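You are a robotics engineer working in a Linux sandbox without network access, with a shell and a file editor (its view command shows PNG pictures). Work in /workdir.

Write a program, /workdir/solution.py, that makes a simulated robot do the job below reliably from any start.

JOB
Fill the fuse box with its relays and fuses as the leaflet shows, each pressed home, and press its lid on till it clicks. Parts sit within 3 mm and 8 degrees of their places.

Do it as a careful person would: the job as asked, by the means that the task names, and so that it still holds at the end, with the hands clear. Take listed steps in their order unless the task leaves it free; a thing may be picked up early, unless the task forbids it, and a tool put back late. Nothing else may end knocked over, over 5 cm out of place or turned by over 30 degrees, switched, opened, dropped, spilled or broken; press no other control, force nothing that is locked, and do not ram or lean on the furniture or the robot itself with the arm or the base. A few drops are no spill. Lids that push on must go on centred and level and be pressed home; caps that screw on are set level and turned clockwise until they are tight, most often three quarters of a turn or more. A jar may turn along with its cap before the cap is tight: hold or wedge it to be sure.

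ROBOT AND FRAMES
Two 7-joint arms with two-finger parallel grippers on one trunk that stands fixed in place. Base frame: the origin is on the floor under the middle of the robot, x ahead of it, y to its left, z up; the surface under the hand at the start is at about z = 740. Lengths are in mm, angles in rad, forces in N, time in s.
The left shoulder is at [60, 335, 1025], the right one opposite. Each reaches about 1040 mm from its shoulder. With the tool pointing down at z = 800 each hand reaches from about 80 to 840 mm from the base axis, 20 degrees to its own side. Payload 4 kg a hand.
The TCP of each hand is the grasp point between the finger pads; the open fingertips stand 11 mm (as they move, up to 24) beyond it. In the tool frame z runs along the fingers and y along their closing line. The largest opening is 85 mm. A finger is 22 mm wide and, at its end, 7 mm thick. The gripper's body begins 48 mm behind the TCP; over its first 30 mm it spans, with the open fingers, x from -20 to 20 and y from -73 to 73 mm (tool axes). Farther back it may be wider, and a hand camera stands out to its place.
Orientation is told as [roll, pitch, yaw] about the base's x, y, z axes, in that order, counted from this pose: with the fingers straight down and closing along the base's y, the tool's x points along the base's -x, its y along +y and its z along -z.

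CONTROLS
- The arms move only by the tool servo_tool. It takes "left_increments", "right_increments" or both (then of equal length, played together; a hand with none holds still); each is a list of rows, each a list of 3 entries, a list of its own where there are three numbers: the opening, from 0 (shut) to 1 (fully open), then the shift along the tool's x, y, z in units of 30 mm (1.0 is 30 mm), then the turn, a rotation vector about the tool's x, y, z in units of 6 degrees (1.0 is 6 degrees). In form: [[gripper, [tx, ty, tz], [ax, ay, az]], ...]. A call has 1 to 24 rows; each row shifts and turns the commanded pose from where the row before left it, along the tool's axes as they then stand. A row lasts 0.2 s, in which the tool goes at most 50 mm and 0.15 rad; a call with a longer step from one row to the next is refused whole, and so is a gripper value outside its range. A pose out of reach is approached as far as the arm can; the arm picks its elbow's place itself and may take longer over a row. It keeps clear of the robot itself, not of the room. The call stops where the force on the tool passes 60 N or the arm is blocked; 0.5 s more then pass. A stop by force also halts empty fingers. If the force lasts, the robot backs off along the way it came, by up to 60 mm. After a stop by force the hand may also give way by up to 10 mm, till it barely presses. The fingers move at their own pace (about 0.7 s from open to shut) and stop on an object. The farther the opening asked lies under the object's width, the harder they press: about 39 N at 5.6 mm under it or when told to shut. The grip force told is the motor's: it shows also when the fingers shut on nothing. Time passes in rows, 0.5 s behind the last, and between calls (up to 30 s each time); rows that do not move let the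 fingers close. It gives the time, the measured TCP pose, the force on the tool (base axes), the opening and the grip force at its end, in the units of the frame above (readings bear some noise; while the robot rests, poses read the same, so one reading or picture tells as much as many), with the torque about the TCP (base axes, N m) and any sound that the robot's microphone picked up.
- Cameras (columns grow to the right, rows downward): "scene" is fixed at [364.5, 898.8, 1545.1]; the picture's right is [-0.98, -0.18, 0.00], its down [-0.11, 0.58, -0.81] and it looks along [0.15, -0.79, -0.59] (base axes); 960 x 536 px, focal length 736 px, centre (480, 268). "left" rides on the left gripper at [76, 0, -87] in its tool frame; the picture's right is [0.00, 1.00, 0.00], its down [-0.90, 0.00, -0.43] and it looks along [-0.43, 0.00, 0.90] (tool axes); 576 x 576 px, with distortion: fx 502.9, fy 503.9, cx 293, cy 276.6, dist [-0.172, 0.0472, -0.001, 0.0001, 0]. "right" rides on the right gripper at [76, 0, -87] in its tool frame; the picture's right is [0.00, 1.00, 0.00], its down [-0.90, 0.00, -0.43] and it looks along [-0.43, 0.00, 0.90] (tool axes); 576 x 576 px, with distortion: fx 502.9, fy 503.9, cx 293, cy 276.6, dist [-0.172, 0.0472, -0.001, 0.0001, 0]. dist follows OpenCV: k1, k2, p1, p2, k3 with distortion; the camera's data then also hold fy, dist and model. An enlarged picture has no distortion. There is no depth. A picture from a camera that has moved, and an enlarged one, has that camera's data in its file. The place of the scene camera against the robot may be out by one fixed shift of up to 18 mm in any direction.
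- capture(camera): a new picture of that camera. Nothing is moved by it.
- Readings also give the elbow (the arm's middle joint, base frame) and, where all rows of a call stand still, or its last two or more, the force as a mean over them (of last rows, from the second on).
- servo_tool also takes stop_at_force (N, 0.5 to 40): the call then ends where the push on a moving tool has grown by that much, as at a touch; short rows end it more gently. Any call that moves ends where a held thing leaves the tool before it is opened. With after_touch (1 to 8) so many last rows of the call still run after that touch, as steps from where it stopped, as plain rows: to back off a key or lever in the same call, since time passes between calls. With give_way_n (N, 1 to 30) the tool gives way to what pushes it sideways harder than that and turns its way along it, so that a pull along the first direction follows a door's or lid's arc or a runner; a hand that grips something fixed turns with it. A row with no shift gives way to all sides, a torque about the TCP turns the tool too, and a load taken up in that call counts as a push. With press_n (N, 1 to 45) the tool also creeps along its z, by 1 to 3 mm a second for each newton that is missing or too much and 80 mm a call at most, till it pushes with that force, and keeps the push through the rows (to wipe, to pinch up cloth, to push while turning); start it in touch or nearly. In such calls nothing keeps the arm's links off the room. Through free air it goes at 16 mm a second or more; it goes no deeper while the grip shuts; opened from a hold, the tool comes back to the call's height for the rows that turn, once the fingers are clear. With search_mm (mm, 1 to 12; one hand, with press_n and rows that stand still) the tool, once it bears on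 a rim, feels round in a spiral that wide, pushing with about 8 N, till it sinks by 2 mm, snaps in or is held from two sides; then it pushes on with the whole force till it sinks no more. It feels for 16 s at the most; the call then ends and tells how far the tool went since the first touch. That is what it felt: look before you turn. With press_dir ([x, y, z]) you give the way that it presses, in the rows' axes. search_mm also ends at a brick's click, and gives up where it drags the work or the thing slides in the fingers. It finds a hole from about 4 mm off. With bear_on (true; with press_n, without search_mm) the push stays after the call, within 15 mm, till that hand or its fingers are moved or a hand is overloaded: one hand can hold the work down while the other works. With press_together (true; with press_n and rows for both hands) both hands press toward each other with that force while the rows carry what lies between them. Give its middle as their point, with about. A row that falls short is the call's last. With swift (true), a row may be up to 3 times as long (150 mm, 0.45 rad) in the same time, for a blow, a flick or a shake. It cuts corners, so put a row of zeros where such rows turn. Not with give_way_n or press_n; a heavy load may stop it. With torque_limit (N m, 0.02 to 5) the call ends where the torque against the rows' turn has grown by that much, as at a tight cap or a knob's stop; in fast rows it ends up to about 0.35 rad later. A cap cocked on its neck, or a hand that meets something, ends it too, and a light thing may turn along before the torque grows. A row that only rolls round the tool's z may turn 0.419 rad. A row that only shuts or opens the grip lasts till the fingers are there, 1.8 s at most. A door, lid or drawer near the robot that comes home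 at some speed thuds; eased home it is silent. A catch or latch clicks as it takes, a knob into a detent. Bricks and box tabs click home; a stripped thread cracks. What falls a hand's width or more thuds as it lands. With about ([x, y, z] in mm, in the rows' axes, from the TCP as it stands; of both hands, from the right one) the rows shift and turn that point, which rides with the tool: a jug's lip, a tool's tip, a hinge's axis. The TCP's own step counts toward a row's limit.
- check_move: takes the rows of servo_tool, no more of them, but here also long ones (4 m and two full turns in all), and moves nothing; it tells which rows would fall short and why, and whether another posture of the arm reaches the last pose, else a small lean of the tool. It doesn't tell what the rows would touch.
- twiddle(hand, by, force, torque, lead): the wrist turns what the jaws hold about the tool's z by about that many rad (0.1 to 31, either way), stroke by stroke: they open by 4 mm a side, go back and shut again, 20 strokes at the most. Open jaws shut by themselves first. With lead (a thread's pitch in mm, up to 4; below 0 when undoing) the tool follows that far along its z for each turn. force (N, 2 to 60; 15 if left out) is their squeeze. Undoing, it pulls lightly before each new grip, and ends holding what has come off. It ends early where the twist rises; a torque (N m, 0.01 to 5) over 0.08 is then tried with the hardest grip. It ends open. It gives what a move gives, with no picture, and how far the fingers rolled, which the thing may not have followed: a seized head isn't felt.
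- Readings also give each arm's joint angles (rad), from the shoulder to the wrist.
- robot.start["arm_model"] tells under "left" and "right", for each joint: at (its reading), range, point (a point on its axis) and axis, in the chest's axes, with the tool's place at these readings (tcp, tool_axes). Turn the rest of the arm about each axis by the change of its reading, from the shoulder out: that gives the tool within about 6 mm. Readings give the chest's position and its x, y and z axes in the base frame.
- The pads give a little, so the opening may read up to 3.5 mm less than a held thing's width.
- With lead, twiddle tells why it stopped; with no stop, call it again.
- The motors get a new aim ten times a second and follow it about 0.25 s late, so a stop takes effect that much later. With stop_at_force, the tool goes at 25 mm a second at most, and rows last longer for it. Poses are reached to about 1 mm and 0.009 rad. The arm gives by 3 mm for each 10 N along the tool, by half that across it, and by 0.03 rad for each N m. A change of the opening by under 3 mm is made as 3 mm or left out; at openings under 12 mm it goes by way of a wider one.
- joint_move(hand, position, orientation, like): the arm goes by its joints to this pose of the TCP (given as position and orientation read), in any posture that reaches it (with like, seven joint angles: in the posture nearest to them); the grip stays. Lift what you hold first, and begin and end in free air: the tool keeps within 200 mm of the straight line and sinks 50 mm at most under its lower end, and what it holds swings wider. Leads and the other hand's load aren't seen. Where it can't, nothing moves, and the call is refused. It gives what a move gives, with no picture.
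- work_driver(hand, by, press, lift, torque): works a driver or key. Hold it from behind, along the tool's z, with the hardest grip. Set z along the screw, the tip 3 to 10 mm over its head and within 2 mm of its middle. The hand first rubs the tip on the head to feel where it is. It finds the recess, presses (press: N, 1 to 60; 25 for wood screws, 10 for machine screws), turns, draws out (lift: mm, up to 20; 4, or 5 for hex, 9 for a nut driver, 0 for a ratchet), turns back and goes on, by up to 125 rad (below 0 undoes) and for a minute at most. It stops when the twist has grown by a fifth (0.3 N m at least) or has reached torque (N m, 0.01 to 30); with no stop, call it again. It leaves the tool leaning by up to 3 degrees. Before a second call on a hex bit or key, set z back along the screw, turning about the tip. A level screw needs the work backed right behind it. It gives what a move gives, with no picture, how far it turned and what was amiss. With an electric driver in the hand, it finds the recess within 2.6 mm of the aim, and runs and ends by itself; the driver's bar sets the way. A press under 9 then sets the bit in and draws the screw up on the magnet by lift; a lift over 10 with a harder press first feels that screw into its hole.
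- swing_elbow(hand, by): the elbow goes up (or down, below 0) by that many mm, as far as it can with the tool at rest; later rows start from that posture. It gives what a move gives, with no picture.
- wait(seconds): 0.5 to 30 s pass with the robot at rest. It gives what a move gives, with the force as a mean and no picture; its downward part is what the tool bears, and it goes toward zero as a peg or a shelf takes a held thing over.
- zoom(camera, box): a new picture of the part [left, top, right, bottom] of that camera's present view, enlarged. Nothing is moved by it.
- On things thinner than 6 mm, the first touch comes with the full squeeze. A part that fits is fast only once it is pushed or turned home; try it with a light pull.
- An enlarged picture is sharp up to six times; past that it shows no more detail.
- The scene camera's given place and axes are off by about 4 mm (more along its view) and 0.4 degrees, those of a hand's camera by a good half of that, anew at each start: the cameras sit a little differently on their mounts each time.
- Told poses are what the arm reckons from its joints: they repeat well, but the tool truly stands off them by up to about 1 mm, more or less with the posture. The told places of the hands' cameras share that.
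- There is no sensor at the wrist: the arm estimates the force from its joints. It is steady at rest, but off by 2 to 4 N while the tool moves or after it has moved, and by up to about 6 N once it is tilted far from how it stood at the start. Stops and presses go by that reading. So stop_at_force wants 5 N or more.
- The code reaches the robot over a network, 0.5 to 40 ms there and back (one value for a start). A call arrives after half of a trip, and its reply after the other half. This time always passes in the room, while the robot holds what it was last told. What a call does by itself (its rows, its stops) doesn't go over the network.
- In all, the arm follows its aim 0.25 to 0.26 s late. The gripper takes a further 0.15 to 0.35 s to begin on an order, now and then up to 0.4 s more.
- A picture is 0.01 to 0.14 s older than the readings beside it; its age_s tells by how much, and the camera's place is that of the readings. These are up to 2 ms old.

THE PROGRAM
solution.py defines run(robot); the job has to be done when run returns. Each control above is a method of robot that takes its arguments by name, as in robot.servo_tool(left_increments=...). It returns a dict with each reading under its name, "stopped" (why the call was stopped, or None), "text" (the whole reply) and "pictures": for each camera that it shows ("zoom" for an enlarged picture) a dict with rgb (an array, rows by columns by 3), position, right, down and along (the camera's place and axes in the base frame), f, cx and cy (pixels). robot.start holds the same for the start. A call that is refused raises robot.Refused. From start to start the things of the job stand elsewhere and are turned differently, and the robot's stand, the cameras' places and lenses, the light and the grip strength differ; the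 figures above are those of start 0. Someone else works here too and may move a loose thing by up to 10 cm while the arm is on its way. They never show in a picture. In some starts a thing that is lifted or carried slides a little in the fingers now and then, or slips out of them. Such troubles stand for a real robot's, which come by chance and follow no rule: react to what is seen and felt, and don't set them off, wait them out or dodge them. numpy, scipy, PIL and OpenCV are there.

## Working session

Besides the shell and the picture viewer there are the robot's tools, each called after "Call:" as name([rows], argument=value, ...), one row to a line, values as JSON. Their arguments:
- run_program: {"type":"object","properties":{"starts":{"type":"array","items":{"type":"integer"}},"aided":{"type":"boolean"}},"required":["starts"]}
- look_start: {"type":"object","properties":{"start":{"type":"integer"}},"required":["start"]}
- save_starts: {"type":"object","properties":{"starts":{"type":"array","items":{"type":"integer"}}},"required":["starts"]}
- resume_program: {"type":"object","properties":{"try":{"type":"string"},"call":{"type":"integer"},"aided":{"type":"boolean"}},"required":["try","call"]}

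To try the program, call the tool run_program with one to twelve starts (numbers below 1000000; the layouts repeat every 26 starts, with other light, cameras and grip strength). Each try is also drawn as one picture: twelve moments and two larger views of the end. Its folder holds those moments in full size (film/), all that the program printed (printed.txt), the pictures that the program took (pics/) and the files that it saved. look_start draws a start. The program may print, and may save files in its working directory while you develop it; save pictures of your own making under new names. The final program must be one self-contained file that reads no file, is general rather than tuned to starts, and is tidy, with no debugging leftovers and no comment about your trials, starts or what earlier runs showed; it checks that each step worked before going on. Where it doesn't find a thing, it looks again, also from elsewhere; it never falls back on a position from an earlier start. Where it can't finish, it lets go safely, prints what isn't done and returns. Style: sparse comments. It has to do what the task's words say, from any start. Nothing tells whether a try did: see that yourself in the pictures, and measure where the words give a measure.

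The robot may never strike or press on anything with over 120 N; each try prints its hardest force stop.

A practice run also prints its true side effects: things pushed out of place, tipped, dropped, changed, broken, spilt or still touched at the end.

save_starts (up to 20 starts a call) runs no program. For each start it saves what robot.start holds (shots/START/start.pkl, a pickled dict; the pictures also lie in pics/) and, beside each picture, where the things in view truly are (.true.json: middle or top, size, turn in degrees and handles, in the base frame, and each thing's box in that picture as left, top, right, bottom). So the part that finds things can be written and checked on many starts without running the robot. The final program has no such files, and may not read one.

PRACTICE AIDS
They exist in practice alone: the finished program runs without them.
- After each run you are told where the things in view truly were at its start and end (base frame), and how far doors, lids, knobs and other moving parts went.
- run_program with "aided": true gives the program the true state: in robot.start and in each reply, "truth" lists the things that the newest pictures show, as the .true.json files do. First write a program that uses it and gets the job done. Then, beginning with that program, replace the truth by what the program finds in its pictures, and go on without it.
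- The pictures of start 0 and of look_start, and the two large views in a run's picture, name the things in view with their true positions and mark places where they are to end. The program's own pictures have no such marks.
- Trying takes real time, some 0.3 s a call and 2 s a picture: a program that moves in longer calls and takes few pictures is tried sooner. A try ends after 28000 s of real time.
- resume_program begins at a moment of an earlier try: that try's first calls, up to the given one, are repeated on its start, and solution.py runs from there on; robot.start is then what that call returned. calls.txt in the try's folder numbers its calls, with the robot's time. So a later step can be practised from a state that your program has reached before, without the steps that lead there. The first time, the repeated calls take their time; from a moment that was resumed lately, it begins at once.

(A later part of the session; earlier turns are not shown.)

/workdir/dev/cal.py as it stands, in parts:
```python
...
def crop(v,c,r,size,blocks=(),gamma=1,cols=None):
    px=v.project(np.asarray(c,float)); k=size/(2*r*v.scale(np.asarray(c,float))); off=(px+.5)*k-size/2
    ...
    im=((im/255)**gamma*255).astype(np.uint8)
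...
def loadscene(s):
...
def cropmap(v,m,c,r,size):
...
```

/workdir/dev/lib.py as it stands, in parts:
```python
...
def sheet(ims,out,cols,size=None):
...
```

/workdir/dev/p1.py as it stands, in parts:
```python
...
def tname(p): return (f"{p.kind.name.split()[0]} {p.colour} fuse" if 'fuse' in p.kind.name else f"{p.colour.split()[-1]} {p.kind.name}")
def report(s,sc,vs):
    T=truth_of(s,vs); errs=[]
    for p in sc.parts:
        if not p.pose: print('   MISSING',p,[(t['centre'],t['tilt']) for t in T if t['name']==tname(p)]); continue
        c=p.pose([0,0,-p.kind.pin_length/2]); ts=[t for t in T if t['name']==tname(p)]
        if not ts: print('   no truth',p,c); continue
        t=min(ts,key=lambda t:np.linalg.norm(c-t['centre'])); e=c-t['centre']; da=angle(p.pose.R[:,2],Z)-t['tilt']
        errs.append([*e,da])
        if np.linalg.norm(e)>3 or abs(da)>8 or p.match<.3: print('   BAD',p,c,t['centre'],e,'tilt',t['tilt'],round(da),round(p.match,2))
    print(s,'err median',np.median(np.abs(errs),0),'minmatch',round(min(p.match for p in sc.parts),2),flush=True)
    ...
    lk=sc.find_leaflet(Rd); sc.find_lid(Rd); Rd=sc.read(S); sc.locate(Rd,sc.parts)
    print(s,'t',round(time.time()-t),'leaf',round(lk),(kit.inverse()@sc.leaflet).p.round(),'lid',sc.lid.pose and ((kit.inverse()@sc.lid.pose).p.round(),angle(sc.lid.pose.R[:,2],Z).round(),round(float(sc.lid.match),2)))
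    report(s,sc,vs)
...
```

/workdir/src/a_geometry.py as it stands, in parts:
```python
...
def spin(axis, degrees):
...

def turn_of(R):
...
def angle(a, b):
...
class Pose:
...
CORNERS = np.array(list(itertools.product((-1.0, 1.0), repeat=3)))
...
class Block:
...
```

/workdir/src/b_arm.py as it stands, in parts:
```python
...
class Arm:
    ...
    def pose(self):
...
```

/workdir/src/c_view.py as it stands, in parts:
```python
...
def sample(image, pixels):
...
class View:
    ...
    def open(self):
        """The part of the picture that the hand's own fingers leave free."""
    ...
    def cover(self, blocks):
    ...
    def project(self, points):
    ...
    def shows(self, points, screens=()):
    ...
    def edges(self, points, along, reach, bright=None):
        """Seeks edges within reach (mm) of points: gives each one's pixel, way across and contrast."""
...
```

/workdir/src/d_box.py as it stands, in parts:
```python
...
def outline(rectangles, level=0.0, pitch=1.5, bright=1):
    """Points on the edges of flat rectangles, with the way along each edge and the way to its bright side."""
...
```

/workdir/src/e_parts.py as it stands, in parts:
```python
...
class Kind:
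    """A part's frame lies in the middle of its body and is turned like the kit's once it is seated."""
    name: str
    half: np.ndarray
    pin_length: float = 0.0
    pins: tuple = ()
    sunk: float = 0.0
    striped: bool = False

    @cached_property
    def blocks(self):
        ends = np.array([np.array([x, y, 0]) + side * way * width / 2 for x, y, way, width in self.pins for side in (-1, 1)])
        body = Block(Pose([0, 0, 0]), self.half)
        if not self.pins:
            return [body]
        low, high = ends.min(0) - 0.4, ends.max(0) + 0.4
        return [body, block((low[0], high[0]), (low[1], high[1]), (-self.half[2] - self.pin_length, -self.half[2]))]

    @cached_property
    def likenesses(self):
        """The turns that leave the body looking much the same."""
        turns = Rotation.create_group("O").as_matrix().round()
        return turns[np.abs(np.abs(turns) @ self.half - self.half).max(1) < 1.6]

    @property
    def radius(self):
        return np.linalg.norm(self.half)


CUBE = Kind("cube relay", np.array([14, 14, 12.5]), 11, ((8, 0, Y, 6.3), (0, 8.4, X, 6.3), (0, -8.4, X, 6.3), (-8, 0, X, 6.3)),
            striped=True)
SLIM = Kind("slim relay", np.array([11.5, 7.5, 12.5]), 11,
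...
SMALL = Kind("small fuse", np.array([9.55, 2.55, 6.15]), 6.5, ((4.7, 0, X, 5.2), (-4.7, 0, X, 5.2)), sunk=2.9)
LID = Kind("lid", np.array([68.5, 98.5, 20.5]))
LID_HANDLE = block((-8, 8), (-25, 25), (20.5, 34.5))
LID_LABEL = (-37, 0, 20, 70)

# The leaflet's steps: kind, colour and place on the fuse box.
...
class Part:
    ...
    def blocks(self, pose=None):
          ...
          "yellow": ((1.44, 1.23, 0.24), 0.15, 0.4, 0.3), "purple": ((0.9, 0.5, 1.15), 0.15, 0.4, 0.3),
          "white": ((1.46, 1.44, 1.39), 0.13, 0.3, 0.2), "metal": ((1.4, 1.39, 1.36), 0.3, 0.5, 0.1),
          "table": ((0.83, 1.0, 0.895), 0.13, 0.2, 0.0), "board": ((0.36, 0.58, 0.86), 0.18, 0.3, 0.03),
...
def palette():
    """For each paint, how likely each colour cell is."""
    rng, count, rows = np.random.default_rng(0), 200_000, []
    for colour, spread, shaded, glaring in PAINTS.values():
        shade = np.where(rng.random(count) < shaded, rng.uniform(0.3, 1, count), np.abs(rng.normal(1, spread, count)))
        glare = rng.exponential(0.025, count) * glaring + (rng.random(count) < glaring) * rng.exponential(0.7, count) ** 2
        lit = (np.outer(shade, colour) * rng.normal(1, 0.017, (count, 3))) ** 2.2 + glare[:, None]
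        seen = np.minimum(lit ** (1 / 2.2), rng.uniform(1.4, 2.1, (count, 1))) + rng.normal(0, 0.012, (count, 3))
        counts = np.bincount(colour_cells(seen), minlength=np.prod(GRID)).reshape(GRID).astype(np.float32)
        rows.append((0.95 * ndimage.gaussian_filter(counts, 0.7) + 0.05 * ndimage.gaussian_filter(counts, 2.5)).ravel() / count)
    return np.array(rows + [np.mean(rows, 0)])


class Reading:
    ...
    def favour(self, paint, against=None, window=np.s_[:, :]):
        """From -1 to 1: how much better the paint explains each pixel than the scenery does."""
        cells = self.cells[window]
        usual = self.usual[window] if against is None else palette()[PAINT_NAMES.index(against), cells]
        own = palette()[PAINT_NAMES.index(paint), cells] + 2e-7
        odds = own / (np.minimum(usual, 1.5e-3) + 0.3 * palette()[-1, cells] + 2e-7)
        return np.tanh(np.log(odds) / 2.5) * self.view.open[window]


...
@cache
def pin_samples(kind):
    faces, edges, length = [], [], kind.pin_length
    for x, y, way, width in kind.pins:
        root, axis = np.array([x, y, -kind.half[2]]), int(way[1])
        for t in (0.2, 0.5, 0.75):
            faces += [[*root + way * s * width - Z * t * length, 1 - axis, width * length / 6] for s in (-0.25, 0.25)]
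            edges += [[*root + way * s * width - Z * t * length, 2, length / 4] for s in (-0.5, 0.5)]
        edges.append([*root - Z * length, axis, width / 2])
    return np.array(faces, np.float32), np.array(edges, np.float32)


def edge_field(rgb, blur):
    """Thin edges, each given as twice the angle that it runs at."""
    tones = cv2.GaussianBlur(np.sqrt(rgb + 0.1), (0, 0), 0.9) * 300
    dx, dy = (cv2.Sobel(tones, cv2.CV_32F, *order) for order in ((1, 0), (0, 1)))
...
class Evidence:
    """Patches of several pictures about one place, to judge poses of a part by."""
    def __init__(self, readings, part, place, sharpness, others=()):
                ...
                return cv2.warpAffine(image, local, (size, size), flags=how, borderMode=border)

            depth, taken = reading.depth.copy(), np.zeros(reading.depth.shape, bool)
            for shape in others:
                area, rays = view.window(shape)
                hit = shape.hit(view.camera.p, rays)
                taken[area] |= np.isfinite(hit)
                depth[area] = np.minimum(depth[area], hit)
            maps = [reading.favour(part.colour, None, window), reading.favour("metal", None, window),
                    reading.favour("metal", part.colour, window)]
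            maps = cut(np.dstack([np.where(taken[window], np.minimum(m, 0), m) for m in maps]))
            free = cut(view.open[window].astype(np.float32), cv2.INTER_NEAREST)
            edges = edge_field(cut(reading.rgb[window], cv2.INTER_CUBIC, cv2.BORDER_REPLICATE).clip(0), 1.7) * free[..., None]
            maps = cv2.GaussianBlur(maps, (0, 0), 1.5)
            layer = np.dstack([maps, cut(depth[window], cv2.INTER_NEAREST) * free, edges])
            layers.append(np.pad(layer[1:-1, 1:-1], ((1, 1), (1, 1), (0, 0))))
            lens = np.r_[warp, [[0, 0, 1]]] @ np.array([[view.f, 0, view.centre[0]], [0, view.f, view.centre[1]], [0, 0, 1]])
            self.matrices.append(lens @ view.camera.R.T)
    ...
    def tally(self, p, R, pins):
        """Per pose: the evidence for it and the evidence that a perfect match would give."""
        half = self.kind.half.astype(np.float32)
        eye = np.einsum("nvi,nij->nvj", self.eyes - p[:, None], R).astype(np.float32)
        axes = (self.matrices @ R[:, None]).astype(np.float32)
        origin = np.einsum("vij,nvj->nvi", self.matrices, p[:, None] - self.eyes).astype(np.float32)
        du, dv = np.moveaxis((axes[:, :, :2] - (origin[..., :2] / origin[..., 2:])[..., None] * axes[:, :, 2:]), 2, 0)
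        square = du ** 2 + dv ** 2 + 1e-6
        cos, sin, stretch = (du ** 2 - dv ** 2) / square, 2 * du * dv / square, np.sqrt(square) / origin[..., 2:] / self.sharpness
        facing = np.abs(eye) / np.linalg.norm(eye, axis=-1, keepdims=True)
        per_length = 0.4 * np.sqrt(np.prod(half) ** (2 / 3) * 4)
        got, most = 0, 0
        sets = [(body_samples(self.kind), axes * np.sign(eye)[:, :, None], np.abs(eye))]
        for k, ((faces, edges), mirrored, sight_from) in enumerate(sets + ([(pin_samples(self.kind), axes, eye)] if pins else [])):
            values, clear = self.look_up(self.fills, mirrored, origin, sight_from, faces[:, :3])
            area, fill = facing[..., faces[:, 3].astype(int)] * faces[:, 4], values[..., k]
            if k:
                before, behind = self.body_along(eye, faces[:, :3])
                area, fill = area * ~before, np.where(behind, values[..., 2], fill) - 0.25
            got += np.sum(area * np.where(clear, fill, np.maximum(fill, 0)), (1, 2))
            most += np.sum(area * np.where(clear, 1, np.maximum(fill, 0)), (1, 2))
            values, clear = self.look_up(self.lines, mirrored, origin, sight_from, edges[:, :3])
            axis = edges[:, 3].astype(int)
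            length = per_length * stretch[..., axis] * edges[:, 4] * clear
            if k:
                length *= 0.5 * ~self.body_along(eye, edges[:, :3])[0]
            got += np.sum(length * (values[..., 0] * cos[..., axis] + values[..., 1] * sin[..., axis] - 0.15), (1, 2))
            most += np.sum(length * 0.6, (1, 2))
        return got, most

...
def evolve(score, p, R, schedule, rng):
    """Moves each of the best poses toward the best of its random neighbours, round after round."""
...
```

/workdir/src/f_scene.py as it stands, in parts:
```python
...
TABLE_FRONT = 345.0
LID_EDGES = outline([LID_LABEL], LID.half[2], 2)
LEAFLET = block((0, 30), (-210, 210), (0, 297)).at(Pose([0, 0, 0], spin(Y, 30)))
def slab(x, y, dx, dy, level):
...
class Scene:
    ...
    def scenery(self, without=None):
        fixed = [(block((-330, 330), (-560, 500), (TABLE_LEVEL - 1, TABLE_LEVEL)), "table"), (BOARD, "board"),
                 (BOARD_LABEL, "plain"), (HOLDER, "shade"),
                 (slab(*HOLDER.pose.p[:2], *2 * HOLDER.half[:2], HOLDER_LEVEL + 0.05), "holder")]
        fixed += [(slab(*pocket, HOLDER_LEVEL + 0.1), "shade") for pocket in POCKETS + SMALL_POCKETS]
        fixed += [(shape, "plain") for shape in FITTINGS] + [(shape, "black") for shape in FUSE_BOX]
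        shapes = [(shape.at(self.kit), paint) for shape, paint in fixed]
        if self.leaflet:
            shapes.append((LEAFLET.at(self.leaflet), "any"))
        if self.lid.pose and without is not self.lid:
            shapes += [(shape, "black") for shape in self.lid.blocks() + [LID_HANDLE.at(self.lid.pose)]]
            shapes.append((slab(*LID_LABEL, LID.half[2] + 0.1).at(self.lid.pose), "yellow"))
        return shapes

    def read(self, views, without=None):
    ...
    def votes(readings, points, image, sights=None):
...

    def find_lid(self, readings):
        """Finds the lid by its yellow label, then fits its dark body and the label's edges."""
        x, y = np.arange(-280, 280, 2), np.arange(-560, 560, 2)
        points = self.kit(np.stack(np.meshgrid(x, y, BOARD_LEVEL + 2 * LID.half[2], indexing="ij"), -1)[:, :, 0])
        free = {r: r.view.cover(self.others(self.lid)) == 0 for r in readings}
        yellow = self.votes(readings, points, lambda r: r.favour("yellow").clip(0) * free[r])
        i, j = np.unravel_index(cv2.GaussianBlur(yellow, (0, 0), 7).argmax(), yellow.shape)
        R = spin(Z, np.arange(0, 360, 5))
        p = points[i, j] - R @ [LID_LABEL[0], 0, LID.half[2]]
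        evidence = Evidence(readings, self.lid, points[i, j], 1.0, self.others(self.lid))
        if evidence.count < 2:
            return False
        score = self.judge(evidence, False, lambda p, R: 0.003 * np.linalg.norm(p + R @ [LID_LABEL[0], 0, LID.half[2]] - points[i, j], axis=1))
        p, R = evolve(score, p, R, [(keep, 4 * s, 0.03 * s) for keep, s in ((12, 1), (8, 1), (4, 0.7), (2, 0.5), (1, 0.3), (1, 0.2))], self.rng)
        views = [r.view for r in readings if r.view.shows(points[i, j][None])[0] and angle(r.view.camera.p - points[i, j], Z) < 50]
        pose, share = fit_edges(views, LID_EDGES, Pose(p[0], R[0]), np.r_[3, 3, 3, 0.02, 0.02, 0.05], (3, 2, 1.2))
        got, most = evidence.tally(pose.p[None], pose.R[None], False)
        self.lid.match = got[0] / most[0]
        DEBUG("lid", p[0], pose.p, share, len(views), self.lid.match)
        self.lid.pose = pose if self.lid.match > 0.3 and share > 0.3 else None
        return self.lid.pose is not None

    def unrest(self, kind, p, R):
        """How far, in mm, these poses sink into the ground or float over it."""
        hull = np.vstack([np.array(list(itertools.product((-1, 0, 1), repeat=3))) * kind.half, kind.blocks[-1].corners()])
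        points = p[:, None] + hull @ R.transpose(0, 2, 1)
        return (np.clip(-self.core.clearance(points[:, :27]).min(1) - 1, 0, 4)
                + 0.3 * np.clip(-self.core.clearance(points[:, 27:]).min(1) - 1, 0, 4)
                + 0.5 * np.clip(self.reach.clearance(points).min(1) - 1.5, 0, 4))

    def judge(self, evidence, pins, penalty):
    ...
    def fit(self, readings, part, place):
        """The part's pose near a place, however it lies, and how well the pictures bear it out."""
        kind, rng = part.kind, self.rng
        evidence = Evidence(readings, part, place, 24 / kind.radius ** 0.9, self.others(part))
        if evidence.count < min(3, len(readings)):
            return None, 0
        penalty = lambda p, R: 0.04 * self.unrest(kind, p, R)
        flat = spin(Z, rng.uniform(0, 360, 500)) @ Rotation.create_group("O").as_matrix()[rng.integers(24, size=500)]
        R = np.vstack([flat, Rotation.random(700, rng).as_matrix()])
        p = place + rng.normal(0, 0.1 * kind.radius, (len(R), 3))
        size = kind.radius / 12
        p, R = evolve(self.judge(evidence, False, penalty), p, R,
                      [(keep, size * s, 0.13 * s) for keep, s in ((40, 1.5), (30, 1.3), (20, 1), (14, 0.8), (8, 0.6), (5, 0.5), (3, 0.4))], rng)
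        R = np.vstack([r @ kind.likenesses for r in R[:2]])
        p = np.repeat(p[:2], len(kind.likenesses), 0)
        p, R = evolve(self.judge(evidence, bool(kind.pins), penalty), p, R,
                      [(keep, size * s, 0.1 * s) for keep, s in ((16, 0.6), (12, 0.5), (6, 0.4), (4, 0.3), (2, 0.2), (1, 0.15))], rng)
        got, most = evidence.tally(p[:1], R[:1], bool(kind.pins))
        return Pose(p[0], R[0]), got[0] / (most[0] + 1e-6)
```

View /workdir/view/a.png

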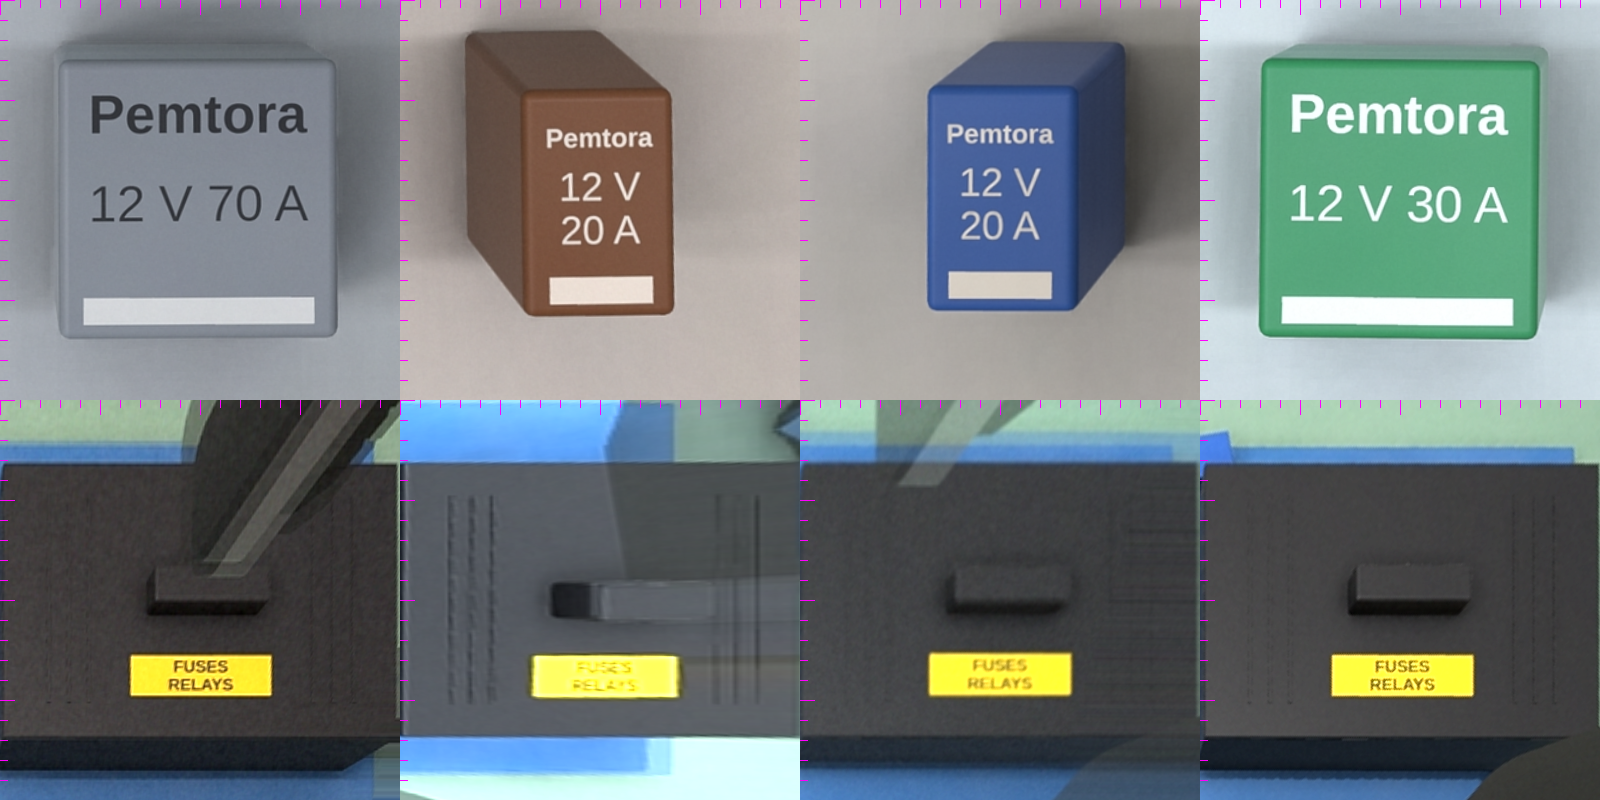

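```bash
cd /workdir && python - <<'E'
p='/workdir/src/e_parts.py'; s=open(p).read()
s=s.replace("    striped: bool = False\n",'''    mark: tuple = ()
    trim: str = "metal"
''')
s=s.replace("            striped=True)","            mark=(-11.2, 0, 2.7, 23))").replace("striped=True)","mark=(-8.7, 0, 2.7, 10.4))")
s=s.replace('LID = Kind("lid", np.array([68.5, 98.5, 20.5]))','LID = Kind("lid", np.array([68.5, 98.5, 20.5]), mark=(-37.5, 0, 20, 70.5), trim="yellow")')
s=s.replace("LID_LABEL = (-37, 0, 20, 70)\n","").replace("(-25, 25), (20.5, 34.5)","(-28, 28), (20.5, 34.5)")
s=s.replace('''def pin_samples(kind):
''','''def trim_samples(kind):
    """Points on the faces and edges of the pins and of the mark on the head."""
''').replace("pin_samples(self.kind)","trim_samples(self.kind)")
s=s.replace('''        edges.append([*root - Z * length, axis, width / 2])
''','''        edges.append([*root - Z * length, axis, width / 2])
    if kind.mark:
        x, _, depth, width = kind.mark
        for y in np.linspace(-0.4, 0.4, 5) * width:
            faces.append([x, y, kind.half[2] + 0.05, 2, 0.6 * depth * width])
            edges += [[x + s * depth, y, kind.half[2] + 0.05, 1, width / 5] for s in (-0.5, 0.5)]
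''')
s=s.replace('''reading.favour("metal", None, window),
                    reading.favour("metal", part.colour, window)]''','''reading.favour(kind.trim, None, window),
                    reading.favour(kind.trim, part.colour, window)]''')
open(p,'w').write(s)
p='/workdir/src/f_scene.py'; s=open(p).read()
s=s.replace("outline([LID_LABEL]","outline([LID.mark]").replace("slab(*LID_LABEL,","slab(*LID.mark,").replace("bool(kind.pins)","True")
a=s.index("    def find_lid"); b=s.index("    def unrest")
s=s[:a]+'''    def find_lid(self, readings):
        """Finds the lid as a large dark patch, then fits its body and its label."""
        x, y = np.arange(TABLE_FRONT - self.kit.p[0], 280, 4), np.arange(-560, 560, 4)
        points = self.kit(np.stack(np.meshgrid(x, y, BOARD_LEVEL + 2 * LID.half[2], indexing="ij"), -1)[:, :, 0])
        others = self.others(self.lid) + [Block(self.kit @ b.pose, b.half + 3) for b in FUSE_BOX]
        dark = self.votes(readings, points, lambda r: np.minimum(r.favour("black"), 1 - r.view.cover(others)))
        place = points[np.unravel_index(cv2.blur(dark, (30, 30)).argmax(), dark.shape)] - Z * LID.half[2]
        evidence = Evidence(readings, self.lid, place, 1.0, others)
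        if evidence.count < 2:
            return False
        R = spin(Z, self.rng.uniform(0, 360, 3000))
        score = self.judge(evidence, True, lambda p, R: 0.01 * (np.abs(p[:, 2] - place[2]) + angle(R[..., 2], Z)))
        p, R = evolve(score, place + self.rng.normal(0, [20, 20, 0], (len(R), 3)), R,
                      [(keep, 5 * s, 0.04 * s) for keep, s in ((30, 1), (20, 1), (10, 0.7), (6, 0.5), (3, 0.3), (1, 0.2))], self.rng)
        got, most = evidence.tally(p[:1], R[:1], True)
        self.lid.match = got[0] / most[0]
        self.lid.pose = Pose(p[0], R[0]) if self.lid.match > 0.35 else None
        return self.lid.pose is not None

'''+s[b:]
open(p,'w').write(s)
p='/workdir/dev/p1.py'; s=open(p).read()
s=s.replace("angle(sc.lid.pose.R[:,2],Z).round(),","angle(sc.lid.pose.R[:,2],Z).round(),np.degrees(turn_of(sc.lid.pose.R)[2]).round(),")
open(p,'w').write(s)
E
cat > dev/all.sh <<'E'
export OMP_NUM_THREADS=1 OPENBLAS_NUM_THREADS=1; (python $1 0 1 2 3 4 5 6 7 8 9 10 11 > /tmp/o1 2>&1 & python $1 12 13 14 15 16 17 18 19 20 21 23 24 > /tmp/o2 2>&1; wait); cat /tmp/o1 /tmp/o2 | sed 's/array//g;s/np.float64//g'
E
bash dev/all.sh dev/p1.py | sed 's/err median.*minmatch/min/' | sed 's/leaf.*lid/lid/'
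```

```text
0 t 27 lid (([  19., -246.,  -15.]), (0.0), (175.0), 0.78)
   BAD orange large fuse [603.98  58.4  768.71] [604.0, 58.0, 765.0] [-0.02  0.4   3.71] tilt 3 1 0.68
0 min 0.51
1 t 24 lid (([  76., -258.,  -16.]), (1.0), (126.0), 0.97)
   BAD green large fuse [654.5  195.96 768.97] [654.0, 196.0, 765.0] [ 0.5  -0.04  3.97] tilt 3 2 0.66
1 min 0.47
2 t 35 lid (([  23., -253.,  -15.]), (0.0), (106.0), 0.83)
   BAD purple small fuse [588.47  19.65 776.55] [588.0, 19.0, 768.0] [0.47 0.65 8.55] tilt 1 176 0.4
2 min 0.35
3 t 28 lid (([  91., -264.,  -15.]), (1.0), (179.0), 0.81)
3 min 0.41
4 t 30 lid (([  44., -263.,  -15.]), (0.0), (17.0), 0.91)
4 min 0.31
5 t 30 lid (([  -8., -261.,  -15.]), (1.0), (-119.0), 0.9)
   BAD white small fuse [551.61 153.9  750.99] [551.0, 155.0, 751.0] [ 0.61 -1.1  -0.01] tilt 90 -19 0.36
5 min 0.36
6 t 31 lid (([   0., -238.,  -15.]), (1.0), (0.0), 0.85)
6 min 0.42
7 t 24 lid (([  40., -241.,  -15.]), (0.0), (-154.0), 0.94)
7 min 0.49
8 t 44 lid (([  72., -265.,  -15.]), (0.0), (-64.0), 0.88)
8 min 0.39
9 t 25 lid (([  85., -254.,  -15.]), (0.0), (-171.0), 0.8)
9 min 0.51
10 t 37 lid (([  74., -264.,  -15.]), (0.0), (-82.0), 0.82)
   MISSING black cube relay [([713.0, 128.0, 772.0], 0), ([796.0, -3.0, 754.0], 90)]
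   BAD blue small fuse [553.72  81.03 751.71] [553.0, 81.0, 751.0] [0.72 0.03 0.71] tilt 90 11 0.3
10 min 0.0
11 t 28 lid (([   0., -238.,  -16.]), (1.0), (0.0), 0.82)
11 min 0.38
12 t 33 lid (([  19., -293.,  -16.]), (1.0), (105.0), 0.81)
   MISSING black cube relay [([663.0, 78.0, 772.0], 0), ([728.0, 44.0, 759.0], 99)]
   BAD red large fuse [604.01 183.92 768.8 ] [604.0, 184.0, 765.0] [ 0.01 -0.08  3.8 ] tilt 3 2 0.67
12 min 0.0
13 t 37 lid (([  71., -266.,  -15.]), (0.0), (107.0), 0.76)
   MISSING black cube relay [([761.0, -16.0, 762.0], 90), ([713.0, 28.0, 772.0], 0)]
13 min 0.0
14 t 33 lid (([   0., -237.,  -16.]), (0.0), (0.0), 0.89)
   MISSING black cube relay [([663.0, -22.0, 772.0], 0), ([742.0, -116.0, 754.0], 90)]
14 min 0.0
15 t 31 lid (([  86., -239.,  -15.]), (1.0), (-166.0), 0.81)
   MISSING black cube relay [([663.0, 128.0, 772.0], 0), ([752.0, -36.0, 754.0], 90)]
15 min 0.0
16 t 24 lid (([  89., -257.,  -15.]), (1.0), (170.0), 0.93)
16 min 0.48
17 t 40 lid (([  70., -235.,  -16.]), (0.0), (59.0), 0.9)
   MISSING black cube relay [([663.0, 78.0, 772.0], 0), ([716.0, 41.0, 762.0], 90)]
17 min 0.0
18 t 24 lid (([ 102., -238.,  -15.]), (1.0), (165.0), 0.95)
18 min 0.45
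19 t 27 lid (([  30., -242.,  -16.]), (1.0), (94.0), 0.83)
19 min 0.36
20 t 23 lid (([  66., -236.,  -16.]), (1.0), (-48.0), 0.94)
20 min 0.43
21 t 27 lid (([  41., -224.,  -15.]), (0.0), (-113.0), 0.86)
21 min 0.44
23 t 27 lid (([  28., -275.,  -15.]), (0.0), (-115.0), 0.92)
   BAD blue small fuse [506.51  22.26 751.96] [507.0, 22.0, 751.0] [-0.49  0.26  0.96] tilt 90 1 0.29
23 min 0.29
24 t 27 lid (([   0., -238.,  -15.]), (1.0), (-0.0), 0.94)
24 min 0.46
```

```bash
cd /workdir && grep -h "cube" /tmp/dbg10.txt /tmp/dbg12.txt /tmp/dbg17.txt | cut -c1-600; cat > /tmp/a.py <<'E'
exec(open('/workdir/dev/cal.py').read())
ims=[]
for s,c,col in ((10,[713,128,778],'black'),(12,[663,78,778],'black'),(23,[507,22,751],'blue')):
    vs,arms,sc=loadscene(s); c=np.array(c,float)
    S=[v for v in vs if v.tag in('first','survey') and v.shows(c+CORNERS*8).all()][-6:]
    S=(S*6)[:6]
    for r in sc.read(S): ims+=[crop(r.view,c,35,160),cropmap(r.view,r.favour(col),c,35,160)]; print(sample(r.rgb,r.view.project(c+[-3,0,12 if col=='black' else 2])),end='')
    print()
sheet(ims,'a.png',12)
E
python /tmp/a.py
```

```text
cube relay [('black', [796.0, -8.0, 753.0], 0.66), ('black', [655.0, -167.0, 780.0], 0.31), ('black', [627.0, -126.0, 799.0], 0.09), ('dark green', [773.0, 152.0, 759.0], 0.62), ('dark green', None, 0.0), ('grey', [714.0, 178.0, 777.0], 0.59), ('grey', [796.0, -8.0, 753.0], 0.38)]
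cube relay [('black', [651.0, -157.0, 796.0], 0.05), ('black', [614.0, -131.0, 797.0], 0.17), ('black', [689.0, -109.0, 798.0], 0.18), ('black', [686.0, -125.0, 798.0], 0.13), ('black', [689.0, -145.0, 798.0], 0.07), ('black', [617.0, -146.0, 796.0], 0.08), ('black', [667.0, -132.0, 798.0], 0.14), ('black', [624.0, -100.0, 804.0], 0.13)]
cube relay [('black', [731.0, 40.0, 758.0], 0.71), ('black', [645.0, -198.0, 784.0], 0.36), ('black', [637.0, -149.0, 798.0], 0.12), ('dark green', [748.0, 105.0, 754.0], 0.68), ('dark green', None, 0.0), ('grey', [712.0, 245.0, 754.0], 0.53), ('grey', [731.0, 40.0, 758.0], 0.37)]
cube relay [('black', [636.0, -180.0, 796.0], 0.12), ('black', [635.0, -146.0, 797.0], 0.11), ('black', [600.0, -207.0, 798.0], 0.05), ('black', [638.0, -161.0, 798.0], 0.18), ('black', [608.0, -180.0, 796.0], 0.16), ('black', [564.0, -174.0, 799.0], 0.15), ('black', [563.0, -191.0, 797.0], 0.1), ('black', [615.0, -141.0, 798.0], 0.17)]
cube relay [('black', [713.0, 37.0, 761.0], 0.5), ('black', [647.0, -201.0, 783.0], 0.34), ('black', [638.0, -159.0, 797.0], 0.15), ('dark green', [707.0, 195.0, 761.0], 0.61), ('dark green', [505.0, 67.0, 731.0], -0.18), ('grey', [702.0, 128.0, 761.0], 0.53), ('grey', [713.0, 37.0, 761.0], 0.33)]
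cube relay [('black', [638.0, -186.0, 796.0], 0.08), ('black', [639.0, -159.0, 797.0], 0.15), ('black', [564.0, -196.0, 799.0], 0.08), ('black', [571.0, -179.0, 796.0], 0.13), ('black', [600.0, -197.0, 796.0], 0.05), ('black', [617.0, -182.0, 798.0], 0.13), ('black', [615.0, -136.0, 799.0], 0.15), ('black', [562.0, -152.0, 800.0], 0.14)]
[0.53 0.53 0.54][0.36 0.36 0.36][0.4  0.4  0.41][0.51 0.51 0.52][0.48 0.48 0.49][0.4 0.4 0.4]
[0.49 0.48 0.49][0.33 0.33 0.34][0.39 0.38 0.4 ][0.42 0.42 0.43][0.41 0.41 0.43][0.4  0.4  0.41]
[0.34 0.71 1.25][0.4  0.72 1.23][0.3  0.67 1.19][0.32 0.65 1.18][0.31 0.7  1.27][0.73 0.92 1.32]
```

View /workdir/view/a.png

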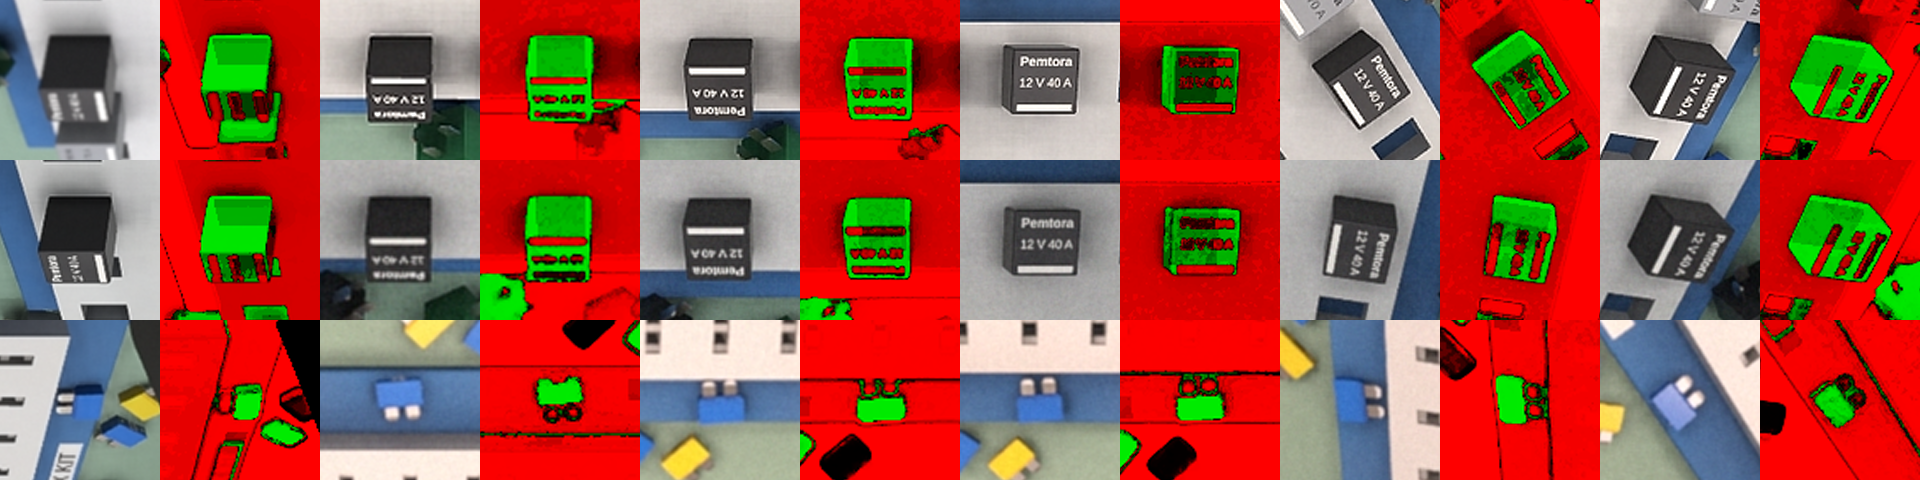

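```bash
cd /workdir && python - <<'E'
p='/workdir/src/e_parts.py'; s=open(p).read()
s=s.replace('''        odds = own / (np.minimum(usual, 1.5e-3) + 0.3 * palette()[-1, cells] + 2e-7)
''','''        usual = np.minimum(usual, 1.5e-3) if paint in ("white", "grey") else usual
        odds = own / (usual + 0.3 * palette()[-1, cells] + 2e-7)
''')
s=s.replace("rng.normal(1, 0.017, (count, 3))","rng.normal(1, 0.017 if spread < 0.3 else 0.03, (count, 3))")
s=s.replace('''"metal": ((1.4, 1.39, 1.36)''','''"metal": ((1.42, 1.39, 1.35)''')
open(p,'w').write(s)
p='/workdir/src/f_scene.py'; s=open(p).read()
s+='''
    def refine(self, readings, part, guess, penalty, loose=1.0, turns=None):
        """Sharpens a pose by close pictures. Gives the pose, the match and the lead over other ways round."""
        kind = part.kind
        turns = kind.likenesses if turns is None else turns
        p, R = np.tile(guess.p, (len(turns), 1)), guess.R @ turns
        size = np.sqrt(kind.radius / 12)
        for sharpness, schedule in ((24, [(24, 1.2 * loose), (24, 0.8 * loose), (16, 0.6), (12, 0.5)]),
                                    (52, [(12, 0.4), (8, 0.3), (8, 0.2), (8, 0.12), (8, 0.08)])):
            evidence = Evidence(readings, part, p[0], sharpness / kind.radius ** 0.8, self.others(part))
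            if not evidence.count:
                return guess, 0, 0
            score = self.judge(evidence, True, penalty)
            p, R = evolve(score, p, R, [(keep, size * s, 0.1 * s / size) for keep, s in schedule], self.rng)
        got, most = evidence.tally(p, R, True)
        alike = angle(R[..., 2], R[0, :, 2]) < 30
        if kind.mark:
            alike &= angle(R[..., 0], R[0, :, 0]) < 30
        return Pose(p[0], R[0]), got[0] / (most[0] + 1e-6), (got[0] - np.max(got[~alike], initial=0)) / (most[0] + 1e-6)
'''
open(p,'w').write(s)
p='/workdir/dev/p1.py'; s=open(p).read()
s=s.replace("    report(s,sc,vs)\n",'''    report(s,sc,vs); t=time.time(); leads=[]
    for p in sc.parts:
        if not p.pose: continue
        c=p.pose([0,0,-p.kind.pin_length/2])
        Zs=[v for v in vs if v.tag[0]=='part' and np.linalg.norm(c-v.tag[1]['centre'])<12]
        if len(Zs)>=2: p.pose,p.match,l=sc.refine(sc.read(Zs[-3:]),p,p.pose,lambda a,R:.04*sc.unrest(p.kind,a,R)); leads.append(round(float(l),2))
    print('  zoom',round(time.time()-t),leads); report(s,sc,vs)
''')
open(p,'w').write(s)
E
bash dev/all.sh dev/p1.py | grep -v ' leaf '
```

```text
   BAD orange large fuse [604.01  58.44 768.73] [604.0, 58.0, 765.0] [0.01 0.44 3.73] tilt 3 1 0.68
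0 err median [0.42 0.34 0.11 0.81] minmatch 0.5
  zoom 9 [0.02, 0.04, 0.03, 0.12, 0.09, 0.08, 0.05, 0.24, 0.26, 0.2, 0.22, 0.27, 0.3, 0.14, 0.23, 0.19]
   BAD orange large fuse [604.67  57.68 768.48] [604.0, 58.0, 765.0] [ 0.67 -0.32  3.48] tilt 3 -1 0.67
0 err median [0.4  0.25 0.39 0.9 ] minmatch 0.64
   BAD green large fuse [654.44 195.81 769.  ] [654.0, 196.0, 765.0] [ 0.44 -0.19  4.  ] tilt 3 1 0.65
1 err median [0.31 0.32 0.18 0.63] minmatch 0.47
  zoom 9 [0.03, 0.11, 0.13, 0.02, 0.14, 0.08, 0.22, 0.35, 0.07, 0.21, 0.25, 0.22, 0.23, 0.22, 0.22, 0.23]
   BAD green large fuse [654.25 196.22 768.9 ] [654.0, 196.0, 765.0] [0.25 0.22 3.9 ] tilt 3 -1 0.67
1 err median [0.25 0.29 0.33 0.61] minmatch 0.66
   BAD white small fuse [481.3  114.73 745.11] [481.0, 115.0, 743.0] [ 0.3  -0.27  2.11] tilt 90 -16 0.64
   BAD purple small fuse [588.45  19.64 776.46] [588.0, 19.0, 768.0] [0.45 0.64 8.46] tilt 1 176 0.4
2 err median [0.43 0.6  1.71 1.71] minmatch 0.34
  zoom 10 [0.02, 0.0, 0.04, 0.01, 0.13, 0.1, 0.26, 0.23, 0.16, 0.2, 0.2, 0.25, 0.22, 0.17, -0.08, 0.22]
   BAD green large fuse [503.44  75.13 755.86] [502.0, 75.0, 752.0] [1.44 0.13 3.86] tilt 90 0 0.64
   BAD white small fuse [481.34 114.78 744.76] [481.0, 115.0, 743.0] [ 0.34 -0.22  1.76] tilt 90 -16 0.76
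   BAD red small fuse [472.08  28.86 744.87] [471.0, 29.0, 743.0] [ 1.08 -0.14  1.87] tilt 90 9 0.57
   BAD purple small fuse [588.11  19.69 777.33] [588.0, 19.0, 768.0] [0.11 0.69 9.33] tilt 1 177 0.61
2 err median [0.33 0.47 1.72 1.42] minmatch 0.43
   BAD green large fuse [604.05  96.24 768.91] [604.0, 96.0, 765.0] [0.05 0.24 3.91] tilt 3 1 0.59
3 err median [0.19 0.25 0.24 0.51] minmatch 0.4
  zoom 9 [0.07, 0.03, 0.07, 0.14, 0.16, 0.13, 0.27, 0.31, 0.05, 0.25, 0.22, 0.22, 0.26, 0.25, 0.25, 0.14]
   BAD green large fuse [603.81  95.76 769.21] [604.0, 96.0, 765.0] [-0.19 -0.24  4.21] tilt 3 0 0.69
3 err median [0.29 0.26 0.53 0.65] minmatch 0.65
   BAD purple small fuse [486.23  18.97 748.9 ] [486.0, 19.0, 749.0] [ 0.23 -0.03 -0.1 ] tilt 180 -1 0.3
4 err median [0.26 0.32 0.48 0.81] minmatch 0.3
  zoom 9 [0.04, 0.04, 0.03, 0.08, 0.11, 0.07, 0.28, 0.25, 0.29, 0.13, 0.23, 0.22, 0.18, 0.2, -0.02, 0.27]
4 err median [0.3  0.29 0.54 1.27] minmatch 0.47
   BAD white small fuse [551.65 153.91 750.91] [551.0, 155.0, 751.0] [ 0.65 -1.09 -0.09] tilt 90 -20 0.37
5 err median [0.62 0.5  0.33 1.02] minmatch 0.37
  zoom 9 [0.05, 0.07, 0.02, 0.03, 0.07, 0.09, 0.24, 0.28, 0.23, 0.19, 0.21, 0.16, 0.19, 0.19, 0.18, 0.22]
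   BAD white small fuse [550.78 153.68 751.36] [551.0, 155.0, 751.0] [-0.22 -1.32  0.36] tilt 90 -14 0.6
5 err median [0.47 0.53 0.54 1.29] minmatch 0.6
6 err median [0.46 0.64 1.09 1.01] minmatch 0.42
  zoom 10 [0.05, 0.03, 0.05, 0.13, 0.11, 0.11, 0.19, 0.29, 0.28, 0.18, 0.24, 0.2, 0.3, -0.0, 0.15, 0.23]
   BAD red small fuse [560.67 130.24 751.29] [560.0, 130.0, 751.0] [0.67 0.24 0.29] tilt 90 -12 0.81
6 err median [0.46 0.48 0.95 0.75] minmatch 0.56
7 err median [0.58 0.37 0.42 0.88] minmatch 0.47
  zoom 9 [0.02, 0.05, 0.03, 0.01, 0.1, 0.12, 0.09, 0.27, 0.31, 0.19, 0.23, 0.18, 0.18, 0.11, 0.26, 0.25]
7 err median [0.33 0.27 0.36 0.66] minmatch 0.6
8 err median [0.55 0.91 0.79 0.88] minmatch 0.35
  zoom 9 [0.04, 0.13, 0.02, 0.04, 0.05, 0.12, 0.18, 0.24, 0.13, 0.15, 0.11, 0.19, 0.17, 0.2, 0.17, 0.13]
8 err median [0.5  1.12 0.5  1.5 ] minmatch 0.32
9 err median [0.3  0.18 0.86 0.58] minmatch 0.51
  zoom 8 [0.02, 0.1, 0.06, 0.08, 0.08, 0.09, 0.24, 0.27, 0.3, 0.25, 0.25, 0.26, 0.16, 0.19, 0.23, 0.25]
9 err median [0.22 0.21 0.94 0.74] minmatch 0.65
   BAD blue small fuse [553.6   80.88 751.46] [553.0, 81.0, 751.0] [ 0.6  -0.12  0.46] tilt 90 10 0.3
10 err median [0.51 0.22 0.63 0.68] minmatch 0.3
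  zoom 9 [0.02, 0.06, 0.11, 0.12, 0.12, 0.09, 0.28, 0.27, 0.28, 0.2, 0.27, 0.24, 0.06, 0.2, 0.19, 0.23]
10 err median [0.55 0.3  1.17 0.53] minmatch 0.58
11 err median [0.55 0.22 1.3  0.73] minmatch 0.38
  zoom 8 [0.06, 0.09, 0.01, 0.02, 0.06, 0.06, 0.23, 0.27, 0.27, 0.25, 0.18, 0.18, 0.17, 0.22, 0.12, 0.25]
   BAD purple small fuse [512.27 245.78 751.85] [511.0, 245.0, 751.0] [1.27 0.78 0.85] tilt 90 -9 0.63
11 err median [0.43 0.37 1.47 1.38] minmatch 0.6
   BAD red large fuse [604.07 184.01 768.72] [604.0, 184.0, 765.0] [0.07 0.01 3.72] tilt 3 2 0.67
12 err median [0.25 0.13 0.3  0.45] minmatch 0.45
  zoom 8 [0.05, 0.06, 0.13, 0.06, 0.11, 0.12, 0.28, 0.04, 0.26, 0.24, 0.19, 0.17, 0.22, 0.15, 0.26, 0.26]
   BAD red large fuse [603.35 183.67 769.29] [604.0, 184.0, 765.0] [-0.65 -0.33  4.29] tilt 3 5 0.6
12 err median [0.41 0.16 0.31 0.8 ] minmatch 0.6
13 err median [0.45 0.3  0.41 0.58] minmatch 0.42
  zoom 10 [0.1, 0.07, 0.05, 0.12, 0.1, 0.14, 0.21, 0.26, 0.28, 0.23, 0.22, 0.21, 0.2, 0.21, 0.09, 0.2]
13 err median [0.43 0.3  0.79 0.85] minmatch 0.62
   BAD yellow small fuse [588.41 122.38 748.77] [588.0, 121.0, 746.0] [0.41 1.38 2.77] tilt 118 20 0.63
14 err median [0.32 0.2  0.39 0.81] minmatch 0.49
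  zoom 10 [0.14, 0.09, 0.05, 0.13, 0.11, 0.08, 0.21, 0.24, 0.25, 0.23, 0.25, 0.12, 0.25, 0.18, 0.23, 0.19]
14 err median [0.34 0.3  0.41 0.78] minmatch 0.58
15 err median [0.26 0.17 0.93 0.67] minmatch 0.52
  zoom 9 [0.06, 0.03, 0.11, 0.05, 0.12, 0.1, 0.2, 0.29, 0.21, 0.12, 0.22, 0.25, 0.2, 0.2, 0.19, 0.25]
15 err median [0.29 0.38 0.88 0.53] minmatch 0.55
16 err median [0.39 0.19 0.39 0.33] minmatch 0.47
  zoom 9 [0.02, 0.13, 0.06, 0.08, 0.09, 0.11, 0.29, 0.26, 0.27, 0.18, 0.22, 0.2, 0.17, 0.23, 0.27, 0.19]
16 err median [0.27 0.35 0.4  0.5 ] minmatch 0.65
17 err median [0.19 0.86 0.74 0.78] minmatch 0.42
  zoom 9 [0.11, 0.05, 0.03, 0.04, 0.12, 0.09, 0.28, 0.26, 0.21, 0.19, 0.25, 0.21, 0.21, 0.25, 0.24, 0.17]
17 err median [0.28 0.7  0.74 1.16] minmatch 0.54
18 err median [0.27 0.67 0.8  0.62] minmatch 0.44
  zoom 8 [0.04, 0.07, 0.04, 0.11, 0.08, 0.1, 0.19, 0.3, 0.27, 0.28, 0.25, 0.21, 0.27, 0.2, 0.18, 0.24]
18 err median [0.25 0.79 0.67 0.94] minmatch 0.63
19 err median [0.14 0.24 0.36 0.59] minmatch 0.36
  zoom 8 [0.05, 0.03, 0.05, 0.1, 0.09, 0.12, 0.28, 0.24, 0.08, 0.14, -0.01, 0.21, 0.25, 0.25, 0.18]
19 err median [0.21 0.28 0.38 0.49] minmatch 0.6
20 err median [0.3  0.31 0.63 0.74] minmatch 0.43
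  zoom 10 [0.06, 0.14, 0.06, 0.04, 0.08, 0.11, 0.26, 0.23, 0.25, 0.25, 0.23, 0.2, 0.21, 0.24, 0.19, 0.23]
20 err median [0.32 0.39 0.48 1.06] minmatch 0.63
21 err median [0.26 0.35 0.93 0.76] minmatch 0.43
  zoom 9 [0.05, 0.12, 0.04, 0.02, 0.1, 0.12, 0.15, 0.27, 0.22, 0.25, 0.24, 0.18, 0.19, 0.13, 0.24, 0.25]
21 err median [0.5  0.3  0.72 0.77] minmatch 0.46
   BAD blue small fuse [506.53  22.26 751.93] [507.0, 22.0, 751.0] [-0.47  0.26  0.93] tilt 90 1 0.29
23 err median [0.57 0.19 0.74 0.78] minmatch 0.29
  zoom 10 [0.12, 0.04, 0.05, 0.09, 0.11, 0.13, 0.23, 0.22, 0.26, 0.24, 0.23, 0.21, 0.24, 0.25, 0.21, 0.23]
23 err median [0.67 0.31 0.67 0.84] minmatch 0.57
24 err median [0.32 0.12 0.35 0.96] minmatch 0.46
  zoom 10 [0.07, 0.13, 0.03, 0.1, 0.16, 0.08, 0.29, 0.22, 0.27, 0.22, 0.1, 0.24, 0.22, 0.13, 0.23, 0.24]
24 err median [0.28 0.24 0.52 1.04] minmatch 0.64
```

```bash
cd /workdir && cat > /tmp/a.py <<'E'
exec(open('/workdir/dev/cal.py').read())
ims=[]
for s,i in ((0,6),(12,7),(2,14),(5,12),(8,None),(4,None),(10,12),(6,None)):
    vs,arms,sc=loadscene(s)
    p=sc.parts[i] if i else max([p for p in sc.parts if p.kind is SMALL],key=lambda p:p.pose.p[2])
    c=p.pose([0,0,-p.kind.pin_length/2])
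    Zs=[v for v in vs if v.tag[0]=='part' and np.linalg.norm(c-v.tag[1]['centre'])<12]
    for v in (Zs*3)[-3:]: ims.append(crop(v,p.pose.p,p.kind.radius*1.6,300,p.blocks(),cols=[(255,0,255),(0,255,255)]))
sheet(ims,'a.png',6)
E
python /tmp/a.py
```

```text
(no output)
```

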